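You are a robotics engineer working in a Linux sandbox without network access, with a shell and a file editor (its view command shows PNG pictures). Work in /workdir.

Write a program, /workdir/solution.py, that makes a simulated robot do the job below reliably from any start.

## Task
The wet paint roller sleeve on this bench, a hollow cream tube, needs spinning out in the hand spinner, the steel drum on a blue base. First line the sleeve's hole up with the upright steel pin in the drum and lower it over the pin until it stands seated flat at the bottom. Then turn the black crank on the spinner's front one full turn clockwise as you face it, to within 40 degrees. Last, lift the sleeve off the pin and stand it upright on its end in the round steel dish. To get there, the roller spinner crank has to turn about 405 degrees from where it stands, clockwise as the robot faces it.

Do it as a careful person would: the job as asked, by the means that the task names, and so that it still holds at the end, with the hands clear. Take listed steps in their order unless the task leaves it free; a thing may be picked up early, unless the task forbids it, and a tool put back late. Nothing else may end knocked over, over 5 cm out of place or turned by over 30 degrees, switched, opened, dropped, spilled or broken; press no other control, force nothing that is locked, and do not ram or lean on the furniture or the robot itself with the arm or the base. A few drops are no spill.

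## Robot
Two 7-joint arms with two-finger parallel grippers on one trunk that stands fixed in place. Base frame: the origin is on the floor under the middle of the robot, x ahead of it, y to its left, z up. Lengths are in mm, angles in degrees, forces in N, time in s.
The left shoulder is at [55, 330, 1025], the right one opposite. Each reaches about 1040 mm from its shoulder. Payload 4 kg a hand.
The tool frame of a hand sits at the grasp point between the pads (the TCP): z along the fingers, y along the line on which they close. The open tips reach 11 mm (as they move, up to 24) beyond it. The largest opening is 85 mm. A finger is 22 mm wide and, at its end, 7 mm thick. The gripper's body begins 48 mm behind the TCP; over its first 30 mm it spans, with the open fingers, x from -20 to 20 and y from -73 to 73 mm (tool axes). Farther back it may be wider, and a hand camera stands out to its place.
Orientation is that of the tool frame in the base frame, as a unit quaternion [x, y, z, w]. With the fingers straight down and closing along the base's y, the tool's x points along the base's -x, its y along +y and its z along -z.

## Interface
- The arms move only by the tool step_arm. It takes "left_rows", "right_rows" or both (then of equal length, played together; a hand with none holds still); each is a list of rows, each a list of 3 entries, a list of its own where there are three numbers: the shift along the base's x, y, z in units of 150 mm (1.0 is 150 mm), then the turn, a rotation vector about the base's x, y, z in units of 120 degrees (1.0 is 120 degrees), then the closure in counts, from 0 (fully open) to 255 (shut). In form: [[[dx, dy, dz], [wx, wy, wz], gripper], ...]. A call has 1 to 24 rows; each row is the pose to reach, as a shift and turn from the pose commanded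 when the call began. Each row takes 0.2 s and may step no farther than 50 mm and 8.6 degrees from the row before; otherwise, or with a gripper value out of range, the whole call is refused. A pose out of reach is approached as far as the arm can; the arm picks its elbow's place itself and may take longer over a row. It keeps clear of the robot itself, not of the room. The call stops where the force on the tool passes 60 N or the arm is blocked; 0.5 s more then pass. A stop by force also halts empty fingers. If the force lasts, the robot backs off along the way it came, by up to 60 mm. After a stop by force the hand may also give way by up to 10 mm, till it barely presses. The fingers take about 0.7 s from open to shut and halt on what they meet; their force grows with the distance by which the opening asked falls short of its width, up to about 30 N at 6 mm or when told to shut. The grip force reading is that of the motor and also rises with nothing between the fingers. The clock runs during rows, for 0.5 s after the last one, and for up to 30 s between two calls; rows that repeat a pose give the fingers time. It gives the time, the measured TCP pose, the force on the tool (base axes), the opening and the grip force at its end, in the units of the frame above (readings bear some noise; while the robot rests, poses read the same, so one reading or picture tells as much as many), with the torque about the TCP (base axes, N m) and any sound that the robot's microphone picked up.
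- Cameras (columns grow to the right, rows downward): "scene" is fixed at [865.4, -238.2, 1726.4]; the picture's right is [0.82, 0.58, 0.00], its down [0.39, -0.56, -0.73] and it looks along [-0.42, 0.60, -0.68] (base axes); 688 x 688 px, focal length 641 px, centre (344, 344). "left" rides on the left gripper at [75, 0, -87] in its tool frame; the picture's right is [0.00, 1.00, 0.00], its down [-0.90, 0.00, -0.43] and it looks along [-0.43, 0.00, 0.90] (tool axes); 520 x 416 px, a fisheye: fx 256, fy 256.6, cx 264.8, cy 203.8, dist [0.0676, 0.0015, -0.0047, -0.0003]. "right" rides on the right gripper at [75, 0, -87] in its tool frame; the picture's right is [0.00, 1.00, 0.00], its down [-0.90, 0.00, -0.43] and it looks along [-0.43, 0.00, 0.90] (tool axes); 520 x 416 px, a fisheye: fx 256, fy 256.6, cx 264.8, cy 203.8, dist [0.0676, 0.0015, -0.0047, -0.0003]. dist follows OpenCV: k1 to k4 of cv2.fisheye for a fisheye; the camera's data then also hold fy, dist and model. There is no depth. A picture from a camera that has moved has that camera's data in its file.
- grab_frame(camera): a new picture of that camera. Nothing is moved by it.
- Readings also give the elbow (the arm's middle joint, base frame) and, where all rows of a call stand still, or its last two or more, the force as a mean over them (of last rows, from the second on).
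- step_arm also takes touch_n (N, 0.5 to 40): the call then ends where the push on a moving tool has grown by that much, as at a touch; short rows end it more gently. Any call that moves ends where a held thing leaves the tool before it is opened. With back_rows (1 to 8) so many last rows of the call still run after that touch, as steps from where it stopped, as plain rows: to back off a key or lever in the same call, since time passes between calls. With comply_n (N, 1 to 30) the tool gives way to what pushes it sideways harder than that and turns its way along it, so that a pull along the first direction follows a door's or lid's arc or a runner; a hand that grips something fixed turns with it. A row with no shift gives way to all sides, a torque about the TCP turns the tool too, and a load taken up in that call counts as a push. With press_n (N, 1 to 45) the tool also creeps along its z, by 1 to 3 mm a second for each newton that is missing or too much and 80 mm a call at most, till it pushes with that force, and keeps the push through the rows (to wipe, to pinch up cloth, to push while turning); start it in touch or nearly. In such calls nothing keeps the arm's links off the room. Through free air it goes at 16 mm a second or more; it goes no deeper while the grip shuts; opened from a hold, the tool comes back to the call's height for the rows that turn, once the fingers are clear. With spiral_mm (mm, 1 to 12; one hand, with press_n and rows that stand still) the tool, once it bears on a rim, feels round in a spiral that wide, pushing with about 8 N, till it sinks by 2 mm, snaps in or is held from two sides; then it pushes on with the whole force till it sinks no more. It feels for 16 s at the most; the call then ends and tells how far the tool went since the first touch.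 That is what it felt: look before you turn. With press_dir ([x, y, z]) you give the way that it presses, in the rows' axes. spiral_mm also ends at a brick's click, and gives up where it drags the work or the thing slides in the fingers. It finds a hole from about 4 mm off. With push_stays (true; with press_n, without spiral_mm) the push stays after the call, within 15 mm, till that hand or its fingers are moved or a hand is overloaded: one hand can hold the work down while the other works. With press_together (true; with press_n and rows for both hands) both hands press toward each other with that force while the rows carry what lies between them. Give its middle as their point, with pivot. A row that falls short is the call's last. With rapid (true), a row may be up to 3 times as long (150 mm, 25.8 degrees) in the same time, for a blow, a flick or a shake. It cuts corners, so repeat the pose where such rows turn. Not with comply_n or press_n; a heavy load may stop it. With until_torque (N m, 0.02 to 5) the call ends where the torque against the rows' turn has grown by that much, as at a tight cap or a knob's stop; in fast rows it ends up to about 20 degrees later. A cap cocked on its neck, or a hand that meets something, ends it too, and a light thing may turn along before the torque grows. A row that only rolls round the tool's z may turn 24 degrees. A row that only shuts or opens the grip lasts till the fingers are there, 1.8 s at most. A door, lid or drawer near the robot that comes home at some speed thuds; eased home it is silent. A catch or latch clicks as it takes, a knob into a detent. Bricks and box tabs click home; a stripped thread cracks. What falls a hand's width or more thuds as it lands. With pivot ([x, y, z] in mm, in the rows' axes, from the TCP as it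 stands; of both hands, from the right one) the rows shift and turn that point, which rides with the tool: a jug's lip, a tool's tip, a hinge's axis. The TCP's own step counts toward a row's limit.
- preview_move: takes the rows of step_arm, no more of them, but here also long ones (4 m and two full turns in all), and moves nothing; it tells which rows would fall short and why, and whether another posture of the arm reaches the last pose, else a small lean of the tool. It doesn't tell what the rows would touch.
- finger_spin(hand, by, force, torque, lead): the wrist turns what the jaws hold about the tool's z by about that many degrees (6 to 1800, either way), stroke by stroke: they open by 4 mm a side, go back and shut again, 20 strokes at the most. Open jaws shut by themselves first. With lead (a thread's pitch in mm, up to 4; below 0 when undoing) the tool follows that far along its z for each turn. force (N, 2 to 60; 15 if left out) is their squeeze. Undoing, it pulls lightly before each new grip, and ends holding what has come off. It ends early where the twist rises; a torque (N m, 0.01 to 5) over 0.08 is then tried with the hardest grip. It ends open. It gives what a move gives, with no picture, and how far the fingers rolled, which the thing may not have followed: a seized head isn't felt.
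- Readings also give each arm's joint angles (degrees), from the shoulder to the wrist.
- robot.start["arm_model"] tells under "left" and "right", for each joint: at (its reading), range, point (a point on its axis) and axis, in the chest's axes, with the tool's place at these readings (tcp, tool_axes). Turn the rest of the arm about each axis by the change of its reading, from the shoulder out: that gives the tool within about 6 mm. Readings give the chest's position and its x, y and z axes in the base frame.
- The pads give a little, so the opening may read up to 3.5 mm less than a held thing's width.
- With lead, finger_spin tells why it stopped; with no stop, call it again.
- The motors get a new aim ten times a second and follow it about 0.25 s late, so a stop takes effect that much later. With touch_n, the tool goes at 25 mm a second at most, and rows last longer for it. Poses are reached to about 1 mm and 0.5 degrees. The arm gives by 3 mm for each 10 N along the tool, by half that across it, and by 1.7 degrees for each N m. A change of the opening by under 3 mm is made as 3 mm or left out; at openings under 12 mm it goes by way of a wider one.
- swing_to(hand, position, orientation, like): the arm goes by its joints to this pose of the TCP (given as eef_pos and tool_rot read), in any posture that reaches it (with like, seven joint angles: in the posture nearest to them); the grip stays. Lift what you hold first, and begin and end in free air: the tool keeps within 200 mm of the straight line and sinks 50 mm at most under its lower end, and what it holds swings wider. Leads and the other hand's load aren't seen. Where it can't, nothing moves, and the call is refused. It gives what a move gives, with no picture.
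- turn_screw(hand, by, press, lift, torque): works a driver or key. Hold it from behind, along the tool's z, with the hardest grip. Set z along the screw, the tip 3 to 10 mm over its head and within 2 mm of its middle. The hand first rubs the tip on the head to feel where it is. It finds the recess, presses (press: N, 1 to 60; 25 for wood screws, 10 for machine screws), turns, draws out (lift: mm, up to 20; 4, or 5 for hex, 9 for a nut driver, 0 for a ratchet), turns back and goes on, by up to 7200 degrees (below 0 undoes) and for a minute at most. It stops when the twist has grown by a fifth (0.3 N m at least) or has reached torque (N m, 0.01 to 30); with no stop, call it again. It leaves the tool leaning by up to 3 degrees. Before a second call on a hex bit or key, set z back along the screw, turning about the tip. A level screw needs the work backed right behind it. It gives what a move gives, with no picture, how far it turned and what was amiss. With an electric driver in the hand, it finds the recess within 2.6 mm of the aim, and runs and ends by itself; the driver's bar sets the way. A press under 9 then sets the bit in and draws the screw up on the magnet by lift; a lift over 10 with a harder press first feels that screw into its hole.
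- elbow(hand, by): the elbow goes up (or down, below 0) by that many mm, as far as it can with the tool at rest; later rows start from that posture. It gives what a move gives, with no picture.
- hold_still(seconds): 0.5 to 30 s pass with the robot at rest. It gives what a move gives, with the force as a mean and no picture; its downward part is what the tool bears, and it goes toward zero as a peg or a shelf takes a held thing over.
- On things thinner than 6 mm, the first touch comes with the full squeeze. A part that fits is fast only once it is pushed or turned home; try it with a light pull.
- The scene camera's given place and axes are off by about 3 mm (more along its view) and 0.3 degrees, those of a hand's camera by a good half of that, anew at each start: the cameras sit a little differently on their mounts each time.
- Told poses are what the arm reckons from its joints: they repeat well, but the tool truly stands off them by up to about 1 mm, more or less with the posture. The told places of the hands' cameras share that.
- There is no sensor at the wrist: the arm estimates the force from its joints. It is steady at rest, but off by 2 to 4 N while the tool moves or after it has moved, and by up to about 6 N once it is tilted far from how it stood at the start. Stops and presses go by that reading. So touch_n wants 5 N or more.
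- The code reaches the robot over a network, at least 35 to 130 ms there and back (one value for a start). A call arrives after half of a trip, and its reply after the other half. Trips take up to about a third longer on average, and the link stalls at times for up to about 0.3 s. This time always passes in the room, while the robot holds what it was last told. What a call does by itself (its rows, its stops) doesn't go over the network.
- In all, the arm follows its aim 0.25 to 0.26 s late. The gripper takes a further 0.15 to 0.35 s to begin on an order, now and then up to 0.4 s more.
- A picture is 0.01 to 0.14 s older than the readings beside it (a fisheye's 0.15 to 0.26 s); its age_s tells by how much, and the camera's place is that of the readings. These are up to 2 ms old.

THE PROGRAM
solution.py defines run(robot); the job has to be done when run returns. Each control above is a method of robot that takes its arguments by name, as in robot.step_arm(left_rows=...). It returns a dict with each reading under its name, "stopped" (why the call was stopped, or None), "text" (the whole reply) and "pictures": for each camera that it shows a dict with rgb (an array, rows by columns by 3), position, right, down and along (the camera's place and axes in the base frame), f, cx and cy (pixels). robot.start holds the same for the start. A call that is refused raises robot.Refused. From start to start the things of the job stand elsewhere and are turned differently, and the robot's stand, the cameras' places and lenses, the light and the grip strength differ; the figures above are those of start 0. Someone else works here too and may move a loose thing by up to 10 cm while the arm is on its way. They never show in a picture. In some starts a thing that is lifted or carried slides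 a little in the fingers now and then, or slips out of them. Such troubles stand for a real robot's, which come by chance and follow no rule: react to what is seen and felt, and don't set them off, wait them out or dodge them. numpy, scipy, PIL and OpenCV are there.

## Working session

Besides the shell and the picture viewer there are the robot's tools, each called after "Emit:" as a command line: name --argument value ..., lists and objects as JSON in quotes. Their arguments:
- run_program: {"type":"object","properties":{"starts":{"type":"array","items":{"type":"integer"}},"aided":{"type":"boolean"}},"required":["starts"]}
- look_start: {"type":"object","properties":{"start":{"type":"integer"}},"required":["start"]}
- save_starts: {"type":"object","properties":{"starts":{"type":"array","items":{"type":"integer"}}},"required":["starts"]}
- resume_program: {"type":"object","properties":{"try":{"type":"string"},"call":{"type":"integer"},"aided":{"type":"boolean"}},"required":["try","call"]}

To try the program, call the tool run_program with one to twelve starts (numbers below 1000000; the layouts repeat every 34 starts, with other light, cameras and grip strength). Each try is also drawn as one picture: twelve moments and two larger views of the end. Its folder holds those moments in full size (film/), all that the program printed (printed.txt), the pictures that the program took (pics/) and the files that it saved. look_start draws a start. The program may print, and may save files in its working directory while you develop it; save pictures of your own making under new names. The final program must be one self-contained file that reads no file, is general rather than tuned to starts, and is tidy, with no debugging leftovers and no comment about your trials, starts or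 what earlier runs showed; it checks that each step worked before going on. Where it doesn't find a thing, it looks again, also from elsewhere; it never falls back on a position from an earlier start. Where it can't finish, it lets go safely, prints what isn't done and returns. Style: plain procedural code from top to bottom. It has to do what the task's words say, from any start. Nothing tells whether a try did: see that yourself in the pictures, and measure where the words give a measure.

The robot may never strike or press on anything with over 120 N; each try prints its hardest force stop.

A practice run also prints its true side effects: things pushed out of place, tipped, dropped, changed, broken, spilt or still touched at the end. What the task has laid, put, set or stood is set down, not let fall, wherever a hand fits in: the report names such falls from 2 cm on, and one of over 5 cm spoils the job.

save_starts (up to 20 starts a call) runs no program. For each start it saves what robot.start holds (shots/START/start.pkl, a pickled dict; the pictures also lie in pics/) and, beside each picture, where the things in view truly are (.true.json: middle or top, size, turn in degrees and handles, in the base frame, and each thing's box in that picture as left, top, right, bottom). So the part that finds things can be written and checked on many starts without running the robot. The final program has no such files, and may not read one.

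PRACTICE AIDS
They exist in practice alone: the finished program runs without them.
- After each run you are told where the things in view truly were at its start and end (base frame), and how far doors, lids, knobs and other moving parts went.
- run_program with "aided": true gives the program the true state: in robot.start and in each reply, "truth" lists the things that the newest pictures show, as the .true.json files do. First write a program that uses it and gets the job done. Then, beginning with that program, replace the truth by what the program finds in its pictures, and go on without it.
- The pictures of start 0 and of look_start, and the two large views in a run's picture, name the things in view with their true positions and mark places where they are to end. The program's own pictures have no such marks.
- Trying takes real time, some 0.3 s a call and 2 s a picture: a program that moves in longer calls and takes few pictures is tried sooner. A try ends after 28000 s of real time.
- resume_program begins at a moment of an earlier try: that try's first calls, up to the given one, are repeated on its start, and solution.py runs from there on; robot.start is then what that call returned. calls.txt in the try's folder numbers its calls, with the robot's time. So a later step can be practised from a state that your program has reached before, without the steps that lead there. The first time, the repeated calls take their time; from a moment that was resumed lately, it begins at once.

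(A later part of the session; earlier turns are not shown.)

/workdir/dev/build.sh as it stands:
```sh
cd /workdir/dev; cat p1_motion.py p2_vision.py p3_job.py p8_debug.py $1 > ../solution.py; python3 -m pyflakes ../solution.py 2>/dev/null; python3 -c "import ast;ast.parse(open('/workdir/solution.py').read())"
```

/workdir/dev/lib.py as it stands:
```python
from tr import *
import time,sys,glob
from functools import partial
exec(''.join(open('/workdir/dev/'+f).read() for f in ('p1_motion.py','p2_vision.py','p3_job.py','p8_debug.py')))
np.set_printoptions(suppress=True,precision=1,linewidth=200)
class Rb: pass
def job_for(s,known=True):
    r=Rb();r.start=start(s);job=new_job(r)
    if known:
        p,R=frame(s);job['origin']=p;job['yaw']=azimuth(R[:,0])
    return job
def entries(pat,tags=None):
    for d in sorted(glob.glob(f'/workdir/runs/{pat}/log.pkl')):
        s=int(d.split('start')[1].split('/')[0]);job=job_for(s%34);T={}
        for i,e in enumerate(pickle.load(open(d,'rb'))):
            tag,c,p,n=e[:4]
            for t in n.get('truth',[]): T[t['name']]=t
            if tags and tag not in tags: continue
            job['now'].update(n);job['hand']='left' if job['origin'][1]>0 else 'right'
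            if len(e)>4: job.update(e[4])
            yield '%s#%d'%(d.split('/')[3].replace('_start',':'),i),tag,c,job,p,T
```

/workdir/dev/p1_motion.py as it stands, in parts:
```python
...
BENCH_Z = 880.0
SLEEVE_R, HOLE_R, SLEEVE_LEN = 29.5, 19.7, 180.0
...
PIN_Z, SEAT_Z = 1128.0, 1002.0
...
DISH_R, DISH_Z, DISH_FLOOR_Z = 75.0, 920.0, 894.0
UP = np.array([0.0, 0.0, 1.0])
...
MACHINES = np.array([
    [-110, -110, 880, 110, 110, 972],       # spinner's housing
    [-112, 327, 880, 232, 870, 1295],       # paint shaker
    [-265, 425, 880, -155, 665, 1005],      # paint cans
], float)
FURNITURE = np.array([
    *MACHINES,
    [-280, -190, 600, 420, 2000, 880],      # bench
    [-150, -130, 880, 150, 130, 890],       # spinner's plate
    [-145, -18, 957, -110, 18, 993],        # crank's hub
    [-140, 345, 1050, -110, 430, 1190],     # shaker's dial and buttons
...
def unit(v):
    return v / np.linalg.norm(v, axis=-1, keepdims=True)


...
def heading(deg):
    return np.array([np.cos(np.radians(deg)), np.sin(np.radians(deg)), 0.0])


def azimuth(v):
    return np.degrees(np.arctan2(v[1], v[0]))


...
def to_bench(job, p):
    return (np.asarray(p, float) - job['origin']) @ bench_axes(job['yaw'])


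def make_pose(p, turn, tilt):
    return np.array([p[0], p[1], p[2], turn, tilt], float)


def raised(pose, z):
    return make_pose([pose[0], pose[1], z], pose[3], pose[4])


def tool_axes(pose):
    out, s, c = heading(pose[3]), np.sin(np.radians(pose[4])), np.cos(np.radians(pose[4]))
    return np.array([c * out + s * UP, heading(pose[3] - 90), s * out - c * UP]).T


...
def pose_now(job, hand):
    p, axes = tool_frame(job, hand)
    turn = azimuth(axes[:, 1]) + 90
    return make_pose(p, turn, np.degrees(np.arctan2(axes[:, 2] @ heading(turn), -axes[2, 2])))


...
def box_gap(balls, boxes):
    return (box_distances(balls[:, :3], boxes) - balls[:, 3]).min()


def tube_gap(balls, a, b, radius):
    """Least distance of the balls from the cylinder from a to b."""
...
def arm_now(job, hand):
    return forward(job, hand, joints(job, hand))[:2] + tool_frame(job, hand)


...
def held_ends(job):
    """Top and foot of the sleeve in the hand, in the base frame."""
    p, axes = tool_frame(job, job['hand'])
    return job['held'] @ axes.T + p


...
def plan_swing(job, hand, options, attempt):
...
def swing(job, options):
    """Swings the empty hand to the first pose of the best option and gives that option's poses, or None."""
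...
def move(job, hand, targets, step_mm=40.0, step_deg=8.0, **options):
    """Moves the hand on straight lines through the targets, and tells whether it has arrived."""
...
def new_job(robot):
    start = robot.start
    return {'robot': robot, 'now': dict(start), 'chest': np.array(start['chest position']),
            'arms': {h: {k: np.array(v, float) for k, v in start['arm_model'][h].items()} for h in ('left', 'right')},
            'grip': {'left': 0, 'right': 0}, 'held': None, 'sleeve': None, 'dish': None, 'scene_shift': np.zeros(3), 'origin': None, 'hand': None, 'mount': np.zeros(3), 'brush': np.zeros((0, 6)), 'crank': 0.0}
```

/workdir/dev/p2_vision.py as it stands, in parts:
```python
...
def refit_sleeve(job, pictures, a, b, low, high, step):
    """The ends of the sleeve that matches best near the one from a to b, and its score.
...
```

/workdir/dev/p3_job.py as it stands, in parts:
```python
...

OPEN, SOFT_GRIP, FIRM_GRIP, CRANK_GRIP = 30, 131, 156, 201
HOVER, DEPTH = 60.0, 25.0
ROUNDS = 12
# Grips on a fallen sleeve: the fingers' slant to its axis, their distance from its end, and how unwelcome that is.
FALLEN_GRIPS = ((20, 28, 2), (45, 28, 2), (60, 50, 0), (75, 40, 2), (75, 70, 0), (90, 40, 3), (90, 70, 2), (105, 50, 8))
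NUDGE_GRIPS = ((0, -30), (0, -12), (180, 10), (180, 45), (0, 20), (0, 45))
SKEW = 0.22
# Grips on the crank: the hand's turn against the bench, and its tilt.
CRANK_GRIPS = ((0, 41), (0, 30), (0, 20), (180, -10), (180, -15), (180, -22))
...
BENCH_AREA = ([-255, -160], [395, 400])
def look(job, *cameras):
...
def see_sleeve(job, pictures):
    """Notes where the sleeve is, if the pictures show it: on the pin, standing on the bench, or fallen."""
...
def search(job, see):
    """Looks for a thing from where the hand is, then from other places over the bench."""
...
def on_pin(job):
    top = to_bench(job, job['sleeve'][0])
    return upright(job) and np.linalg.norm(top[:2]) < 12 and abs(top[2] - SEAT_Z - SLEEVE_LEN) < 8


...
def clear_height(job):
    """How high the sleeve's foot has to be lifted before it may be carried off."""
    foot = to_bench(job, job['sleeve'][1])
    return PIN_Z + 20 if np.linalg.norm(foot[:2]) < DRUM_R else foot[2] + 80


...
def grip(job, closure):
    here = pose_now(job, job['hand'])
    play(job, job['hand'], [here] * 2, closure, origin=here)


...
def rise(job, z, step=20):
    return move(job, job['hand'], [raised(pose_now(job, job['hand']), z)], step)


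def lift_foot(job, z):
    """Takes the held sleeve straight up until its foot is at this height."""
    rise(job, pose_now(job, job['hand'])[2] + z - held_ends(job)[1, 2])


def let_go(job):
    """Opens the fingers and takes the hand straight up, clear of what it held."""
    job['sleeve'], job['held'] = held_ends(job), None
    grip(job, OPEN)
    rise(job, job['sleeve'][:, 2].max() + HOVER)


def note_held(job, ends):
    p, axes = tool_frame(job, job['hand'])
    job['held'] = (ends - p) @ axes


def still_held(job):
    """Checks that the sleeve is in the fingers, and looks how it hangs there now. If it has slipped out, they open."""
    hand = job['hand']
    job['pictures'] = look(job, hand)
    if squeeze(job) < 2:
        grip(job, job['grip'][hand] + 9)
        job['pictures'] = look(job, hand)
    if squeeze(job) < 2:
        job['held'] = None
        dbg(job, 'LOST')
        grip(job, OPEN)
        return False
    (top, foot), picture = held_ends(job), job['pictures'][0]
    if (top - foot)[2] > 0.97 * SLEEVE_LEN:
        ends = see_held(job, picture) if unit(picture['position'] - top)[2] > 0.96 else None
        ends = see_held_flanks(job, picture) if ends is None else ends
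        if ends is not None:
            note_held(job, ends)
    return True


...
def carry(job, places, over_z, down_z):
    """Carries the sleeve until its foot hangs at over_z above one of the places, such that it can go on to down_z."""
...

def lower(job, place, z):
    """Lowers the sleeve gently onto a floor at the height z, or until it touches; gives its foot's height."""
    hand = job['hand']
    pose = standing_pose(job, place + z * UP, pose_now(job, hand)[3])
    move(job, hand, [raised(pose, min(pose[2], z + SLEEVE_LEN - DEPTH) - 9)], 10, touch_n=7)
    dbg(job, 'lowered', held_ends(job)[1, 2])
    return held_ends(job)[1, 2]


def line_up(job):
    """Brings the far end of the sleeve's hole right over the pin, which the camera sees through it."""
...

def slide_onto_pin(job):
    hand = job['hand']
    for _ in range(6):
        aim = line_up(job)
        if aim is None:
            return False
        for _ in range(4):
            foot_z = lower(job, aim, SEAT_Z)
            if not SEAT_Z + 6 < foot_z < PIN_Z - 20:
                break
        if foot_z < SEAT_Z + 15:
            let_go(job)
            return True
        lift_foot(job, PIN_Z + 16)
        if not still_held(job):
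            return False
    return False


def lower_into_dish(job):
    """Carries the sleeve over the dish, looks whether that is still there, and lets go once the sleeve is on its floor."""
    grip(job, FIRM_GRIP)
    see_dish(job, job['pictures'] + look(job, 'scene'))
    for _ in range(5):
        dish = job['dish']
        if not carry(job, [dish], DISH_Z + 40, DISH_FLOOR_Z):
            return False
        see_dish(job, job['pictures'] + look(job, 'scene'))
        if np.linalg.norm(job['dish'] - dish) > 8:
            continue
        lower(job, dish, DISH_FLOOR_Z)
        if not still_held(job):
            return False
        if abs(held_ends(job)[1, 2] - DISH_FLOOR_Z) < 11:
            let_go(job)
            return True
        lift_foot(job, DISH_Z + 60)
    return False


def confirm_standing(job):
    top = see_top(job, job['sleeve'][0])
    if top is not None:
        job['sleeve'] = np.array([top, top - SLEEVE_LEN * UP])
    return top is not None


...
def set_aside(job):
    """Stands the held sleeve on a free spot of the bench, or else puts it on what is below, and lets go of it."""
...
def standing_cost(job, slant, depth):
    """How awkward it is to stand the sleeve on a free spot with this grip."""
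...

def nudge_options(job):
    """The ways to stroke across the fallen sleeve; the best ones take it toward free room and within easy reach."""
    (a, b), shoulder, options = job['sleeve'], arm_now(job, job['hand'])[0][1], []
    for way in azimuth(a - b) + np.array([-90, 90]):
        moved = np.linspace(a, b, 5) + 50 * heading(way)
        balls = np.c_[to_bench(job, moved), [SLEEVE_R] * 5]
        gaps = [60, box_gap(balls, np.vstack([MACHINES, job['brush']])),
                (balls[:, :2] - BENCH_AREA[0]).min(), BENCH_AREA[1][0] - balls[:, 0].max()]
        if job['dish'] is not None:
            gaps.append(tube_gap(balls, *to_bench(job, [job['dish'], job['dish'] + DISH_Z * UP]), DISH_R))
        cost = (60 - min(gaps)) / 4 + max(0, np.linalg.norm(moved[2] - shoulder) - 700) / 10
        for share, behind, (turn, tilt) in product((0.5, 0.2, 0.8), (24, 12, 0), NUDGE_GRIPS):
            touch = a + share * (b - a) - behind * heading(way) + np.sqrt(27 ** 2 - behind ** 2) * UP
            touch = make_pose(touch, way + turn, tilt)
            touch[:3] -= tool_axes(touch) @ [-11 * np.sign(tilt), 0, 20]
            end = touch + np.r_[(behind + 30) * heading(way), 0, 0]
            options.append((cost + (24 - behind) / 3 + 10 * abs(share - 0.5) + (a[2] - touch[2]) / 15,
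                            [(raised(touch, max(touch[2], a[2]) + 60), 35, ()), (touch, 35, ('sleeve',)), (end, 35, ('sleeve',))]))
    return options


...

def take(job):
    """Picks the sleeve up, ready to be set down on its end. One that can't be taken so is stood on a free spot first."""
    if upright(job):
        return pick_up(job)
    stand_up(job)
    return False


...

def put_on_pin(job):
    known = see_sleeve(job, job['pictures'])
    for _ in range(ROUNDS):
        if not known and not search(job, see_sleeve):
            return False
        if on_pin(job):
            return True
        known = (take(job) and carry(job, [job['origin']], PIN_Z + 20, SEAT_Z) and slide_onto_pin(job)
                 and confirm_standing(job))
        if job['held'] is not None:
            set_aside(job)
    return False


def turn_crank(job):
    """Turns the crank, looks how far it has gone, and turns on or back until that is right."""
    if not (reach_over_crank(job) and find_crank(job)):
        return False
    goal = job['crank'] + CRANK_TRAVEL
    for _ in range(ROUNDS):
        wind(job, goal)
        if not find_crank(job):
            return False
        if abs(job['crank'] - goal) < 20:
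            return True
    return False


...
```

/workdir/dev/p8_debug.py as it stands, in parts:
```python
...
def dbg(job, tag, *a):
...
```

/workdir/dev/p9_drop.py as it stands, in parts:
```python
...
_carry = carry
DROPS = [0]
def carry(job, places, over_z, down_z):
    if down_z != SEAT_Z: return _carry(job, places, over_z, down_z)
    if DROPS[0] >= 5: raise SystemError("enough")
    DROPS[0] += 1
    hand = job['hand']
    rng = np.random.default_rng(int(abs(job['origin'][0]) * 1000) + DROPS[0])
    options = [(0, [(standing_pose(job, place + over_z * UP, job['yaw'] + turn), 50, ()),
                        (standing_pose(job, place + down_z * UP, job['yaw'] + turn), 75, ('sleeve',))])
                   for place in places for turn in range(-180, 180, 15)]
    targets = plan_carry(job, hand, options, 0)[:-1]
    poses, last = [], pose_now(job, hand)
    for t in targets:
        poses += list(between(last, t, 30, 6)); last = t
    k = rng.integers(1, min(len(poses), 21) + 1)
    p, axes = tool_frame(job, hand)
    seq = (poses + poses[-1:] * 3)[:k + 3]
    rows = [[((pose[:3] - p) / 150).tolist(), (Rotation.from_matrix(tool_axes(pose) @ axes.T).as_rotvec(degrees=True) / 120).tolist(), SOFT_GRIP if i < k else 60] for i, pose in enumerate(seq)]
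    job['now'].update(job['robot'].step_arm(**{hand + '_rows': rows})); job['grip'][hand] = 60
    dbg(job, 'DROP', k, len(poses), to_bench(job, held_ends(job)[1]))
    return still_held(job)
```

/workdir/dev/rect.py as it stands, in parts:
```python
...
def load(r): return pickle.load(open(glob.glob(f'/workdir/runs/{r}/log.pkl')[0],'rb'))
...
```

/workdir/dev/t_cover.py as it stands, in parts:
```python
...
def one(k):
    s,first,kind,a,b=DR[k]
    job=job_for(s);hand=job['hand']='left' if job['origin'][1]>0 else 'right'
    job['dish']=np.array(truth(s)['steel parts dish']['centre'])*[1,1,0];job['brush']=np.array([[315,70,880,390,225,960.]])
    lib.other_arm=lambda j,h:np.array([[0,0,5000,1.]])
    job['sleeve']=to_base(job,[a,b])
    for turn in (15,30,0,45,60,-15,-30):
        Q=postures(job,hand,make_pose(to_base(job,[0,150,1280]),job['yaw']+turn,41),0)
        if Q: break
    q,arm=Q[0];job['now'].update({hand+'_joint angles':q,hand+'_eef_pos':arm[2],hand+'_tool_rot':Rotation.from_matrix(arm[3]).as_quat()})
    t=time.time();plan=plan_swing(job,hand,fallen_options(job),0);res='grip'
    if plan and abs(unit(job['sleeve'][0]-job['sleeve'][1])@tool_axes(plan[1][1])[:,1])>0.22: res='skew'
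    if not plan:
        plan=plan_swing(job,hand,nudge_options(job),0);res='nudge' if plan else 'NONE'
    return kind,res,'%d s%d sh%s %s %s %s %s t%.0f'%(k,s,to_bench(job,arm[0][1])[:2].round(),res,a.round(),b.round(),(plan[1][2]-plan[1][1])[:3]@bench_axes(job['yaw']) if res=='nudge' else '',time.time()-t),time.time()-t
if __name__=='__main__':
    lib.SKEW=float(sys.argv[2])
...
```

```bash
cd /workdir/dev; python3 - <<'EOF'
s=open('p3_job.py').read()
i=s.index("def nudge_options(job):"); j=s.index("def take(job):")
s=s[:i]+'''def resting_cost(job, ends):
    """How bad a place is for gripping the lying sleeve: cramped, far off, or tried in vain before."""
    balls, middle = np.c_[to_bench(job, np.linspace(*ends, 5)), [SLEEVE_R] * 5], ends.mean(0)
    gaps = [60, box_gap(balls, np.vstack([MACHINES, job['brush']])),
            (balls[:, :2] - BENCH_AREA[0]).min(), BENCH_AREA[1][0] - balls[:, 0].max()]
    if job['dish'] is not None:
        gaps.append(tube_gap(balls, *to_bench(job, [job['dish'], job['dish'] + DISH_Z * UP]), DISH_R))
    far = np.linalg.norm(middle - arm_now(job, job['hand'])[0][1])
    tried = sum(max(0, 10 - np.linalg.norm(middle - place) / 4) for place in job['ungrippable'])
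    return (60 - min(gaps)) / 4 + max(0, -min(gaps)) / 2 + max(0, far - 650) / 10 + tried


def nudge_options(job):
    """The ways to put the fingertips on the fallen sleeve and stroke across it."""
    a, b = ends = job['sleeve']
    strokes = list(product(azimuth(a - b) + np.array([-90, 90]), (30, 70)))
    costs = np.array([resting_cost(job, ends + length * heading(way)) for way, length in strokes])
    options = []
    for (way, length), cost in zip(strokes, costs - costs.min()):
        for share, behind, (turn, tilt, extra) in product((0.5, 0.15, 0.85), (24, 12, 0), NUDGES):
            point = a + share * (b - a) - behind * heading(way) + np.sqrt(27 ** 2 - behind ** 2) * UP
            touch = make_pose(point, way + turn, tilt)
            touch[:3] -= tool_axes(touch) @ [-11 * np.sign(tilt), 0, 21]
            legs = [(raised(touch, max(touch[2], a[2]) + 60), 15, ()), (touch, 15, ('sleeve',)),
                    (touch + np.r_[(behind + length) * heading(way), 0, 0], 15, ('sleeve',))]
            options.append((cost + extra + (24 - behind) / 3 + 8 * abs(share - 0.5) + share * (a - b)[2] / 10, legs))
    return options


def nudge(job):
    """Rolls or tips the fallen sleeve away from a place where it can't be gripped."""
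    hand = job['hand']
    job['ungrippable'].append(job['sleeve'].mean(0))
    grip(job, NEARLY_SHUT)
    poses = swing(job, nudge_options(job))
    if poses:
        above, touch, end = poses
        move(job, hand, [raised(touch, touch[2] - 6)], 10, touch_n=6)
        dbg(job, 'rolling', pose_now(job, hand) - touch, end - touch, np.array(job['now'][hand + '_wrist_force']))
        move(job, hand, [raised(end, pose_now(job, hand)[2] - 1)], 10, touch_n=18)
        rise(job, above[2] + 60)
    grip(job, OPEN)


def skew(ends, pose):
    """The sine of the angle by which the sleeve is out of line with the pads."""
    return abs(unit(ends[0] - ends[1]) @ tool_axes(pose)[:, 1])


def fallen_options(job):
    """The ways to reach for the fallen sleeve, grip it and lift it."""
    lift, options = clear_height(job) - job['sleeve'][1, 2] + 25, []
    for (slant, depth, extra), sign in product(FALLEN_GRIPS, (1, -1)):
        extra += standing_cost(job, sign * slant, depth) + 2 * (1 - sign)
        for ends, turn in product((job['sleeve'], job['sleeve'][::-1]), range(0, 360, 12)):
            axis = unit(ends[0] - ends[1])
            turn += azimuth(axis)
            lean = np.degrees(np.arctan2(axis @ heading(turn), axis[2]))
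            pose = make_pose(ends[0] - depth * axis + 2 * UP, turn, sign * slant - lean)
            askew = skew(ends, pose)
            if abs(pose[4]) < 72 and axis[2] > -0.3 and askew < 0.42:
                before = make_pose(pose[:3] - 85 * tool_axes(pose)[:, 2], *pose[3:])
                legs = [(before, 75, ()), (pose, 72 + 30 * askew, ('sleeve',)), (raised(pose, pose[2] + lift), 45, ('sleeve',))]
                options.append((extra + 20 * askew + 60 * askew ** 2, legs))
    return options


def stand_up(job):
    """Takes the fallen sleeve with a firm grip and stands it on the bench, or nudges it to where that may be done."""
    hand = job['hand']
    poses = swing(job, fallen_options(job))
    if poses is None:
        nudge(job)
        return
    before, pose, lifted = poses
    ends = job['sleeve'][np.argsort(np.linalg.norm(job['sleeve'] - pose[:3], axis=1))]
    seen, score = refit_sleeve(job, look(job, hand, 'scene'), *ends, [-12, -12, -9, -6, -4], [12, 12, 9, 6, 4], [4, 6, 3, 3, 2])
    share = np.linalg.norm(ends[0] - pose[:3]) / SLEEVE_LEN
    dbg(job, 'refit', score, seen - ends, share * 180, skew(ends, pose))
    if score < 0.42:
        return
    shift = np.r_[[1 - share, share] @ (seen - ends), 0, 0]
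    shift[2] = max(shift[2], BENCH_Z + SLEEVE_R - pose[2])
    grip(job, OPEN * (1 - skew(ends, pose) / 0.42))
    move(job, hand, [(before + pose) / 2 + shift, pose + shift], 10, touch_n=12)
    if np.linalg.norm((pose + shift - pose_now(job, hand))[:3]) > 8:
        move(job, hand, [before], 15)
        grip(job, OPEN)
        return
    grip(job, FIRM_GRIP)
    note_held(job, seen)
    job['held'][:, 1] = 0
    job['held'] *= SLEEVE_LEN / np.linalg.norm(job['held'][0] - job['held'][1])
    rise(job, lifted[2], 15)
    if still_held(job):
        set_aside(job)


'''+s[j:]
s=s.replace("NUDGE_GRIPS = ((0, -30), (0, -12), (180, 10), (180, 45), (0, 20), (0, 45))\nSKEW = 0.22\n",
"""# Ways to nudge it: the hand's turn against the stroke, its tilt, and how unwelcome that is.
NUDGES = ((0, -30, 0), (0, -12, 0), (0, 20, 0), (0, 45, 1), (35, 45, 3), (-35, 45, 3),
          (180, 10, 0), (180, 45, 0), (180, 66, 2), (145, 40, 3), (215, 40, 3), (145, 62, 4), (215, 62, 4))
""")
s=s.replace("OPEN, SOFT_GRIP, FIRM_GRIP, CRANK_GRIP = 30, 131, 156, 201","OPEN, SOFT_GRIP, FIRM_GRIP, CRANK_GRIP, NEARLY_SHUT = 30, 131, 156, 201, 212\nGRIP_STEP = 10")
s=s.replace("grip(job, job['grip'][hand] + 9)","grip(job, job['grip'][hand] + GRIP_STEP)")
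s=s.replace("def lower(job, place, z):","def lower(job, place, z, force=7):").replace("- 9)], 10, touch_n=7)","- 9)], 10, touch_n=force)")
i=s.index("def slide_onto_pin(job):"); j=s.index("def lower_into_dish(job):")
s=s[:i]+'''def seat(job, aim):
    """Takes the sleeve the rest of the way down the pin. Where its squeezed hole binds, the grip is eased."""
    for ease, force in ((0, 15), (GRIP_STEP, 12), (0, 12), (GRIP_STEP, 12)):
        if held_ends(job)[1, 2] < SEAT_Z + 3:
            break
        if ease:
            grip(job, job['grip'][job['hand']] - ease)
        lower(job, aim, SEAT_Z, force)
    return held_ends(job)[1, 2] < SEAT_Z + 15


def slide_onto_pin(job):
    """Lowers the sleeve over the pin and lets go once it is seated. If it catches, it is lifted and lined up anew."""
    for _ in range(6):
        aim = line_up(job)
        if aim is None:
            return False
        if lower(job, aim, SEAT_Z) < PIN_Z - 20 and seat(job, aim):
            let_go(job)
            return True
        grip(job, SOFT_GRIP)
        lift_foot(job, PIN_Z + 16)
        if not still_held(job):
            return False
    return False


'''+s[j:]
open('p3_job.py','w').write(s)
s=open('p1_motion.py').read()
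s=s.replace("'crank': 0.0}","'crank': 0.0, 'ungrippable': []}")
open('p1_motion.py','w').write(s)
EOF
sh build.sh; time python3 t_cover.py 1 0.42 NONE
```

```text
[(('drum', 'grip'), 17), (('drum', 'nudge'), 2), (('drumtop', 'grip'), 10), (('drumtop', 'skew'), 3), (('lean', 'NONE'), 2), (('lean', 'grip'), 18), (('lean', 'nudge'), 8), (('lean', 'skew'), 7), (('lie', 'grip'), 156), (('lie', 'nudge'), 68), (('lie', 'skew'), 32)] tmax 10.330368757247925
195 s20 sh[-616.  -75.] NONE [379. 199. 993.] [222. 192. 904.]  t1
294 s31 sh[-499.  355.] NONE [347. 175. 968.] [181. 145. 906.]  t2
real	8m2.827s
user	15m58.035s
sys	0m0.278s
```

```bash
cd /workdir/dev; sed -i "s/^        grip(job, SOFT_GRIP)$/        grip(job, max(SOFT_GRIP, job['grip'][job['hand']]))/" p3_job.py; python3 - <<'EOF'
s=open('/workdir/dev/t_cover.py').read()
i=s.index("    t=time.time();plan=");j=s.index("if __name__")
s=s[:i]+'''    t=time.time();res='NONE';path=[]
    for n in range(7):
        if plan_swing(job,hand,fallen_options(job),0): res='grip%d'%n;break
        if kind!='lie': res='tip';break
        job['ungrippable'].append(job['sleeve'].mean(0))
        plan=plan_swing(job,hand,nudge_options(job),0)
        if not plan: break
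        d=(plan[1][2]-plan[1][1])[:3];L=np.linalg.norm(d);d=unit(d)*2
        boxes=np.vstack([MACHINES,job['brush'],FURNITURE[-3]])
        def gap(e):
            B=np.c_[to_bench(job,np.linspace(*e,13)[2:-2]),[27]*9];return min(0,box_gap(B,boxes),tube_gap(B,*to_bench(job,[job['dish'],job['dish']+920*UP]),75))
        for _ in range(int(0.4*L)):
            if gap(job['sleeve']+d)<gap(job['sleeve'])-0.3: break
            job['sleeve']=job['sleeve']+d
        path.append(to_bench(job,job['sleeve'].mean(0))[:2].round().astype(int))
    return kind,res,'%d s%d sh%s %s %s %s %s'%(k,s,to_bench(job,arm[0][1])[:2].round(),res,a.round(),b.round(),' '.join(map(str,path))),time.time()-t
'''+s[j:]
open('/workdir/dev/t_cover2.py','w').write(s)
EOF
sh build.sh; (python3 t_cover2.py 1 0.42 NONE > cover2.txt 2>&1 &) ; sleep 1; echo started
```

```text
started
```

Emit:
run_program --starts '[33,32,26]' --aided true

```text
start 33: the program ran to its end; ended at 178 s after 125 calls; force stops 0; side effects: none; picture: runs/024_start33/film.png
truly, at the start (base frame, mm): wet roller sleeve middle [674.0, -98.0, 970.0], turned -134.0 degrees; roller spinner spindle floor top [678.0, -260.0, 1002.0], turned -90.0 degrees; roller spinner crank middle [526.0, -284.0, 999.0], turned to -45.0 degrees (shut 0.0, open 360.0); steel parts dish middle [516.0, -7.0, 901.0], turned 169.0 degrees; paint shaker timer dial middle [553.0, 125.0, 1160.0], turned to 0.0 degrees (shut 0.0, open 240.0); paint shaker stop button middle [563.0, 100.0, 1070.0], slid to -0.0 (shut 0.0, open 4.0); paint shaker start button middle [563.0, 150.0, 1070.0], slid to -0.0 (shut 0.0, open 4.0); barn red paint can middle [468.0, 220.0, 941.0], turned -90.0 degrees; paint shaker door middle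 [561.0, 332.0, 1131.0], turned to 0.0 degrees (shut 0.0, open 110.0); roller spinner spindle middle [678.0, -260.0, 1039.0], turned to -180.0 degrees (shut 0.0, open 360.0); paint shaker clamp plate middle [738.0, 335.0, 1177.0], slid to 0.0 (shut 0.0, open 50.0); sky blue paint can middle [468.0, 350.0, 941.0], turned -90.0 degrees; paint shaker cradle middle [738.0, 335.0, 1084.0], slid to -0.0 (shut -12.0, open 12.0)
truly, at the end (base frame, mm): wet roller sleeve middle [514.0, -10.0, 984.0], turned 96.0 degrees; roller spinner spindle floor top [678.0, -260.0, 1002.0], turned -90.0 degrees; roller spinner crank middle [526.0, -293.0, 980.0], turned to 350.8 degrees (shut 0.0, open 360.0); steel parts dish middle [516.0, -7.0, 901.0], turned 169.0 degrees; paint shaker timer dial middle [553.0, 125.0, 1160.0], turned to 0.0 degrees (shut 0.0, open 240.0); paint shaker stop button middle [563.0, 100.0, 1070.0], slid to -0.0 (shut 0.0, open 4.0); paint shaker start button middle [563.0, 150.0, 1070.0], slid to -0.0 (shut 0.0, open 4.0); paint shaker door middle [561.0, 332.0, 1131.0], turned to 0.0 degrees (shut 0.0, open 110.0); barn red paint can middle [468.0, 220.0, 941.0], turned -90.0 degrees; sky blue paint can middle [468.0, 350.0, 941.0], turned -90.0 degrees; roller spinner spindle middle [678.0, -260.0, 1039.0], turned to 1403.4 degrees (shut 0.0, open 360.0); paint shaker clamp plate middle [738.0, 335.0, 1177.0], slid to 0.0 (shut 0.0, open 50.0); paint shaker cradle middle [738.0, 335.0, 1084.0], slid to -0.0 (shut -12.0, open 12.0)
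truly, parts that move: roller spinner crank turns from 0 (shut) to 360 (open) degrees: -45 at the start, -45.3 to 351.2 on the way, 350.8 at the end; paint shaker timer dial turns from 0 (shut) to 240 (open) degrees: 0 at the start, 0 to 0 on the way, 0 at the end; paint shaker stop button slides from 0 (shut) to 4 (open) mm: -0 at the start, -0 to -0 on the way, -0 at the end; paint shaker start button slides from 0 (shut) to 4 (open) mm: -0 at the start, -0 to -0 on the way, -0 at the end; paint shaker door turns from 0 (shut) to 110 (open) degrees: 0 at the start, 0 to 0 on the way, 0 at the end; roller spinner spindle turns from 0 (shut) to 360 (open) degrees: -180 at the start, -181.1 to 1405 on the way, 1403.4 at the end; paint shaker clamp plate slides from 0 (shut) to 50 (open) mm: 0 at the start, 0 to 0 on the way, 0 at the end; paint shaker cradle slides from -12 (shut) to 12 (open) mm: -0 at the start, -0 to -0 on the way, -0 at the end
Done. lost 1

start 32: the program ran to its end; ended at 158 s after 105 calls; force stops 0; side effects: none; picture: runs/024_start32/film.png
truly, at the start (base frame, mm): wet roller sleeve middle [566.0, -725.0, 970.0], turned 151.0 degrees; roller spinner spindle floor top [296.0, -663.0, 1002.0], turned -135.0 degrees; roller spinner crank middle [171.0, -572.0, 999.0], turned to -45.0 degrees (shut 0.0, open 360.0); steel parts dish middle [353.0, -408.0, 901.0], turned 60.0 degrees; paint shaker timer dial middle [480.0, -302.0, 1160.0], turned to 0.0 degrees (shut 0.0, open 240.0); paint shaker stop button middle [469.0, -327.0, 1070.0], slid to -0.0 (shut 0.0, open 4.0); roller spinner spindle middle [296.0, -663.0, 1039.0], turned to -180.0 degrees (shut 0.0, open 360.0); paint shaker door middle [631.0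, -162.0, 1131.0], turned to 0.0 degrees (shut 0.0, open 110.0); paint shaker start button middle [504.0, -292.0, 1070.0], slid to -0.0 (shut 0.0, open 4.0); barn red paint can middle [487.0, -175.0, 941.0], turned -135.0 degrees; sky blue paint can middle [578.0, -83.0, 941.0], turned -135.0 degrees
truly, at the end (base frame, mm): wet roller sleeve middle [354.0, -407.0, 984.0], turned -104.0 degrees; roller spinner spindle floor top [296.0, -663.0, 1002.0], turned -135.0 degrees; roller spinner crank middle [165.0, -579.0, 980.0], turned to 352.1 degrees (shut 0.0, open 360.0); steel parts dish middle [353.0, -408.0, 901.0], turned 60.0 degrees; paint shaker timer dial middle [480.0, -302.0, 1160.0], turned to 0.0 degrees (shut 0.0, open 240.0); paint shaker stop button middle [469.0, -327.0, 1070.0], slid to -0.0 (shut 0.0, open 4.0); paint shaker start button middle [504.0, -292.0, 1070.0], slid to -0.0 (shut 0.0, open 4.0); roller spinner spindle middle [296.0, -663.0, 1039.0], turned to 1408.3 degrees (shut 0.0, open 360.0); paint shaker door middle [631.0, -162.0, 1131.0], turned to 0.0 degrees (shut 0.0, open 110.0); barn red paint can middle [487.0, -175.0, 941.0], turned -135.0 degrees; paint shaker handle middle [732.0, -312.0, 1341.0], turned to 0.0 degrees (shut 0.0, open 1440.0); paint shaker clamp plate middle [759.0, -285.0, 1177.0], slid to 0.0 (shut 0.0, open 50.0); paint shaker cradle middle [759.0, -285.0, 1084.0], slid to -0.0 (shut -12.0, open 12.0)
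truly, parts that move: roller spinner crank turns from 0 (shut) to 360 (open) degrees: -45 at the start, -45 to 352.7 on the way, 352.1 at the end; paint shaker timer dial turns from 0 (shut) to 240 (open) degrees: 0 at the start, 0 to 0 on the way, 0 at the end; paint shaker stop button slides from 0 (shut) to 4 (open) mm: -0 at the start, -0 to -0 on the way, -0 at the end; roller spinner spindle turns from 0 (shut) to 360 (open) degrees: -180 at the start, -180 to 1410.7 on the way, 1408.3 at the end; paint shaker door turns from 0 (shut) to 110 (open) degrees: 0 at the start, 0 to 0 on the way, 0 at the end; paint shaker start button slides from 0 (shut) to 4 (open) mm: -0 at the start, -0 to -0 on the way, -0 at the end; paint shaker cradle slides from -12 (shut) to 12 (open) mm: -0 at the start, -0 to -0 on the way, -0 at the end; paint shaker clamp plate slides from 0 (shut) to 50 (open) mm: 0 at the start, 0 to 0 on the way, 0 at the end
Done. lost 0

start 26: the program ran to its end; ended at 144 s after 102 calls; force stops 0; side effects: none; picture: runs/024_start26/film.png
truly, at the start (base frame, mm): wet roller sleeve middle [483.0, 701.0, 970.0], turned 159.0 degrees; roller spinner spindle floor top [593.0, 437.0, 1002.0], turned -45.0 degrees; roller spinner crank middle [502.0, 313.0, 999.0], turned to -45.0 degrees (shut 0.0, open 360.0); steel parts dish middle [334.0, 482.0, 901.0], turned 130.0 degrees; paint shaker timer dial middle [232.0, 621.0, 1160.0], turned to 0.0 degrees (shut 0.0, open 240.0); paint shaker stop button middle [257.0, 610.0, 1070.0], slid to -0.0 (shut 0.0, open 4.0); roller spinner spindle middle [593.0, 437.0, 1039.0], turned to -180.0 degrees (shut 0.0, open 360.0); paint shaker start button middle [222.0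, 646.0, 1070.0], slid to -0.0 (shut 0.0, open 4.0)
truly, at the end (base frame, mm): wet roller sleeve middle [337.0, 481.0, 984.0], turned -119.0 degrees; roller spinner spindle floor top [593.0, 437.0, 1002.0], turned -45.0 degrees; roller spinner crank middle [508.0, 306.0, 981.0], turned to 349.6 degrees (shut 0.0, open 360.0); steel parts dish middle [334.0, 482.0, 901.0], turned 130.0 degrees; paint shaker timer dial middle [232.0, 621.0, 1160.0], turned to 0.0 degrees (shut 0.0, open 240.0); paint shaker stop button middle [257.0, 610.0, 1070.0], slid to -0.0 (shut 0.0, open 4.0); paint shaker start button middle [222.0, 646.0, 1070.0], slid to -0.0 (shut 0.0, open 4.0); roller spinner spindle middle [593.0, 437.0, 1039.0], turned to 1398.5 degrees (shut 0.0, open 360.0); paint shaker door middle [91.0, 773.0, 1131.0], turned to 0.0 degrees (shut 0.0, open 110.0); barn red paint can middle [105.0, 628.0, 941.0], turned -45.0 degrees; paint shaker handle middle [241.0, 873.0, 1341.0], turned to 0.0 degrees (shut 0.0, open 1440.0)
truly, parts that move: roller spinner crank turns from 0 (shut) to 360 (open) degrees: -45 at the start, -45.8 to 350.8 on the way, 349.6 at the end; paint shaker timer dial turns from 0 (shut) to 240 (open) degrees: 0 at the start, 0 to 0 on the way, 0 at the end; paint shaker stop button slides from 0 (shut) to 4 (open) mm: -0 at the start, -0 to -0 on the way, -0 at the end; roller spinner spindle turns from 0 (shut) to 360 (open) degrees: -180 at the start, -183.3 to 1403.1 on the way, 1398.5 at the end; paint shaker start button slides from 0 (shut) to 4 (open) mm: -0 at the start, -0 to -0 on the way, -0 at the end; paint shaker handle turns from 0 (shut) to 1440 (open) degrees: 0 at the start, 0 to 0 on the way, 0 at the end; paint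 shaker door turns from 0 (shut) to 110 (open) degrees: 0 at the start, 0 to 0 on the way, 0 at the end
Done. lost 0
```

```bash
cd /workdir/dev; grep -h lowered ../runs/024*/out.txt | cut -c1-100; grep -E " 8[3-8]\." ../runs/020_start33/calls.txt; cat > p9_res.py <<'EOF'

def _run(robot):
    job = new_job(robot)
    job.update({k: (np.array(v) if isinstance(v, list) else v) for k, v in STATE.items()})
    job['grip'][job['hand']] = OPEN
    job['pictures'] = look(job, job['hand'], 'scene')
    print(put_on_pin(job))
EOF
cat > mkres.py <<'EOF'
import pickle,sys,numpy as np
L=pickle.load(open('/workdir/runs/%s/log.pkl'%sys.argv[1],'rb'))
e=[e for e in L if e[3]['t']>=float(sys.argv[2])][0]
open('p9_tmp.py','w').write(open('p9_res.py').read()+'STATE = %r\n'%{k:(v.tolist() if hasattr(v,'tolist') else v) for k,v in e[4].items()}+' '.join(sys.argv[3:]).replace('\\n','\n')+'\n')
EOF
python3 mkres.py 020_start33 87; sh build.sh p9_tmp.py
```

```text
53 lowered 1015.4 F [-1.2 1.5 -5.5] | true [-0.6 0.7 1106.0] 1
55 lowered 1010.0 F [-3.3 2.1 -12.4] | true [-0.6 0.7 1101.0] 1
59 lowered 1000.8 F [-2.5 1.3 2.1] | true [-1.4 -0.0 1092.0] 1
136 lowered 892.1 F [-0.6 0.9 1.5] | true [-150.4 211.7 984.0] 0
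55 lowered 1043.0 F [0.3 0.3 -0.5] | true [-0.4 0.0 1134.0] 1
58 lowered 1010.1 F [1.3 -0.1 -6.8] | true [-0.4 0.0 1101.0] 1
61 lowered 1009.7 F [0.5 -0.6 0.8] | true [-0.4 0.0 1093.0] 1
62 lowered 1008.5 F [1.0 0.8 3.2] | true [-1.1 0.7 1092.0] 0
64 lowered 1007.0 F [1.0 1.0 1.5] | true [-0.4 1.4 1092.0] 1
149 lowered 894.9 F [2.2 2.6 1.7] | true [-141.4 219.8 985.0] 1
62 lowered 1009.7 F [1.7 -1.5 -8.4] | true [-1.9 -1.7 1102.0] 1
63 lowered 1000.3 F [1.6 -3.2 6.7] | true [-2.9 -1.7 1092.0] 1
168 lowered 890.5 F [0.5 -0.4 -0.8] | true [-167.0 246.9 984.0] 0
55 83.0 s grab_frame
56 84.6 s step_arm
57 85.7 s hold_still
58 85.8 s grab_frame
59 87.4 s step_arm
60 88.5 s hold_still
61 88.6 s grab_frame
62 88.8 s grab_frame
```

Emit:
resume_program --try "020_start33" --call 59 --aided true

```text
start 33: the program ran to its end; ended at 121 s after 10 calls; force stops 0; side effects: roller sleeve was dropped, not set down; wet roller sleeve was let fall 15 cm into its place; picture: runs/025_start33/film.png
truly, at the start (base frame, mm): wet roller sleeve middle [674.0, -98.0, 970.0], turned -134.0 degrees; roller spinner spindle floor top [678.0, -260.0, 1002.0], turned -90.0 degrees; roller spinner crank middle [526.0, -284.0, 999.0], turned to -45.0 degrees (shut 0.0, open 360.0); steel parts dish middle [516.0, -7.0, 901.0], turned 169.0 degrees; paint shaker timer dial middle [553.0, 125.0, 1160.0], turned to 0.0 degrees (shut 0.0, open 240.0); paint shaker stop button middle [563.0, 100.0, 1070.0], slid to -0.0 (shut 0.0, open 4.0); paint shaker start button middle [563.0, 150.0, 1070.0], slid to -0.0 (shut 0.0, open 4.0); barn red paint can middle [468.0, 220.0, 941.0], turned -90.0 degrees; paint shaker door middle [561.0, 332.0, 1131.0], turned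 to 0.0 degrees (shut 0.0, open 110.0); roller spinner spindle middle [678.0, -260.0, 1039.0], turned to -180.0 degrees (shut 0.0, open 360.0); paint shaker clamp plate middle [738.0, 335.0, 1177.0], slid to 0.0 (shut 0.0, open 50.0); sky blue paint can middle [468.0, 350.0, 941.0], turned -90.0 degrees; paint shaker cradle middle [738.0, 335.0, 1084.0], slid to -0.0 (shut -12.0, open 12.0)
truly, at the end (base frame, mm): wet roller sleeve middle [678.0, -263.0, 1092.0], turned -66.0 degrees; roller spinner spindle floor top [678.0, -260.0, 1002.0], turned -90.0 degrees; roller spinner crank middle [526.0, -286.0, 996.0], turned to -38.8 degrees (shut 0.0, open 360.0); steel parts dish middle [516.0, -7.0, 901.0], turned 169.0 degrees; paint shaker stop button middle [563.0, 100.0, 1070.0], slid to -0.0 (shut 0.0, open 4.0); roller spinner spindle middle [678.0, -260.0, 1039.0], turned to -155.4 degrees (shut 0.0, open 360.0); paint shaker start button middle [563.0, 150.0, 1070.0], slid to -0.0 (shut 0.0, open 4.0); paint shaker door middle [561.0, 332.0, 1131.0], turned to 0.0 degrees (shut 0.0, open 110.0); barn red paint can middle [468.0, 220.0, 941.0], turned -90.0 degrees; sky blue paint can middle [468.0, 350.0, 941.0], turned -90.0 degrees; paint shaker plug middle [1051.0, 10.0, 1140.0], turned -90.0 degrees; paint shaker cradle middle [738.0, 335.0, 1084.0], slid to -0.0 (shut -12.0, open 12.0)
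truly, parts that move: roller spinner crank turns from 0 (shut) to 360 (open) degrees: -45 at the start, -45 to -38.8 on the way, -38.8 at the end; paint shaker timer dial turns from 0 (shut) to 240 (open) degrees: 0 at the start, 0 to 0 on the way, 0 at the end; paint shaker stop button slides from 0 (shut) to 4 (open) mm: -0 at the start, -0 to -0 on the way, -0 at the end; paint shaker start button slides from 0 (shut) to 4 (open) mm: -0 at the start, -0 to -0 on the way, -0 at the end; paint shaker door turns from 0 (shut) to 110 (open) degrees: 0 at the start, 0 to 0 on the way, 0 at the end; roller spinner spindle turns from 0 (shut) to 360 (open) degrees: -180 at the start, -180 to -155.4 on the way, -155.4 at the end; paint shaker clamp plate slides from 0 (shut) to 50 (open) mm: 0 at the start, 0 to 0 on the way, 0 at the end; paint shaker cradle slides from -12 (shut) to 12 (open) mm: -0 at the start, -0 to -0 on the way, -0 at the end
True lost 0
```

```bash
cd /workdir/dev; grep -v -E " (brush|lineup) " ../runs/025_start33/out.txt | cut -c1-160
```

```text
92 sleeve [1.6 4.0 1119.6] 1.9 (0.42 0.27 0.15 0.33 0.30 0.42 0.22 0.35 0.25) | true [-1.6 -4.6 1092.0] 0
105 sleeve [2.0 3.9 1129.5] 4.4 (0.40 0.29 0.15 0.33 0.30 0.41 0.21 0.34 0.25) | true [-1.6 -4.6 1092.0] 0
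105 swing ((1.2 75 75 1) 15.0 41.0)
121 sleeve [-0.2 -2.6 1092.0] 0.00 (0.66 0.22 0.22) | true [-1.6 -4.6 1092.0] 0
True
```

```bash
cd /workdir/dev; python3 - <<'EOF'
s=open('p3_job.py').read()
i=s.index("def put_on_pin(job):"); j=s.index("def turn_crank(job):")
s=s[:i]+'''def put_on_pin(job):
    """Goes on until the sleeve has been lowered over the pin and is seen to stand on its seat."""
    known, set_down = see_sleeve(job, job['pictures']), False
    for _ in range(ROUNDS):
        if not (known or search(job, see_sleeve)):
            return False
        if set_down and on_pin(job):
            return True
        set_down = take(job) and carry(job, [job['origin']], PIN_Z + 20, SEAT_Z) and slide_onto_pin(job)
        known = set_down and confirm_standing(job)
        if job['held'] is not None:
            set_aside(job)
    return False


'''+s[j:]
s=s.replace("ROUNDS = 12","ROUNDS = 16")
open('p3_job.py','w').write(s)
s=open('p9_drop.py').read()
s=s.replace("DROPS = [0]","DROPS = [0]\nROUNDS = 24").replace("rng.integers(1, min(len(poses), 21) + 1)","rng.integers(3, min(len(poses), 21) - 1)")
open('p9_drop.py','w').write(s)
EOF
sh build.sh p9_drop.py; cat cover2.txt
```

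```text
(no output)
```

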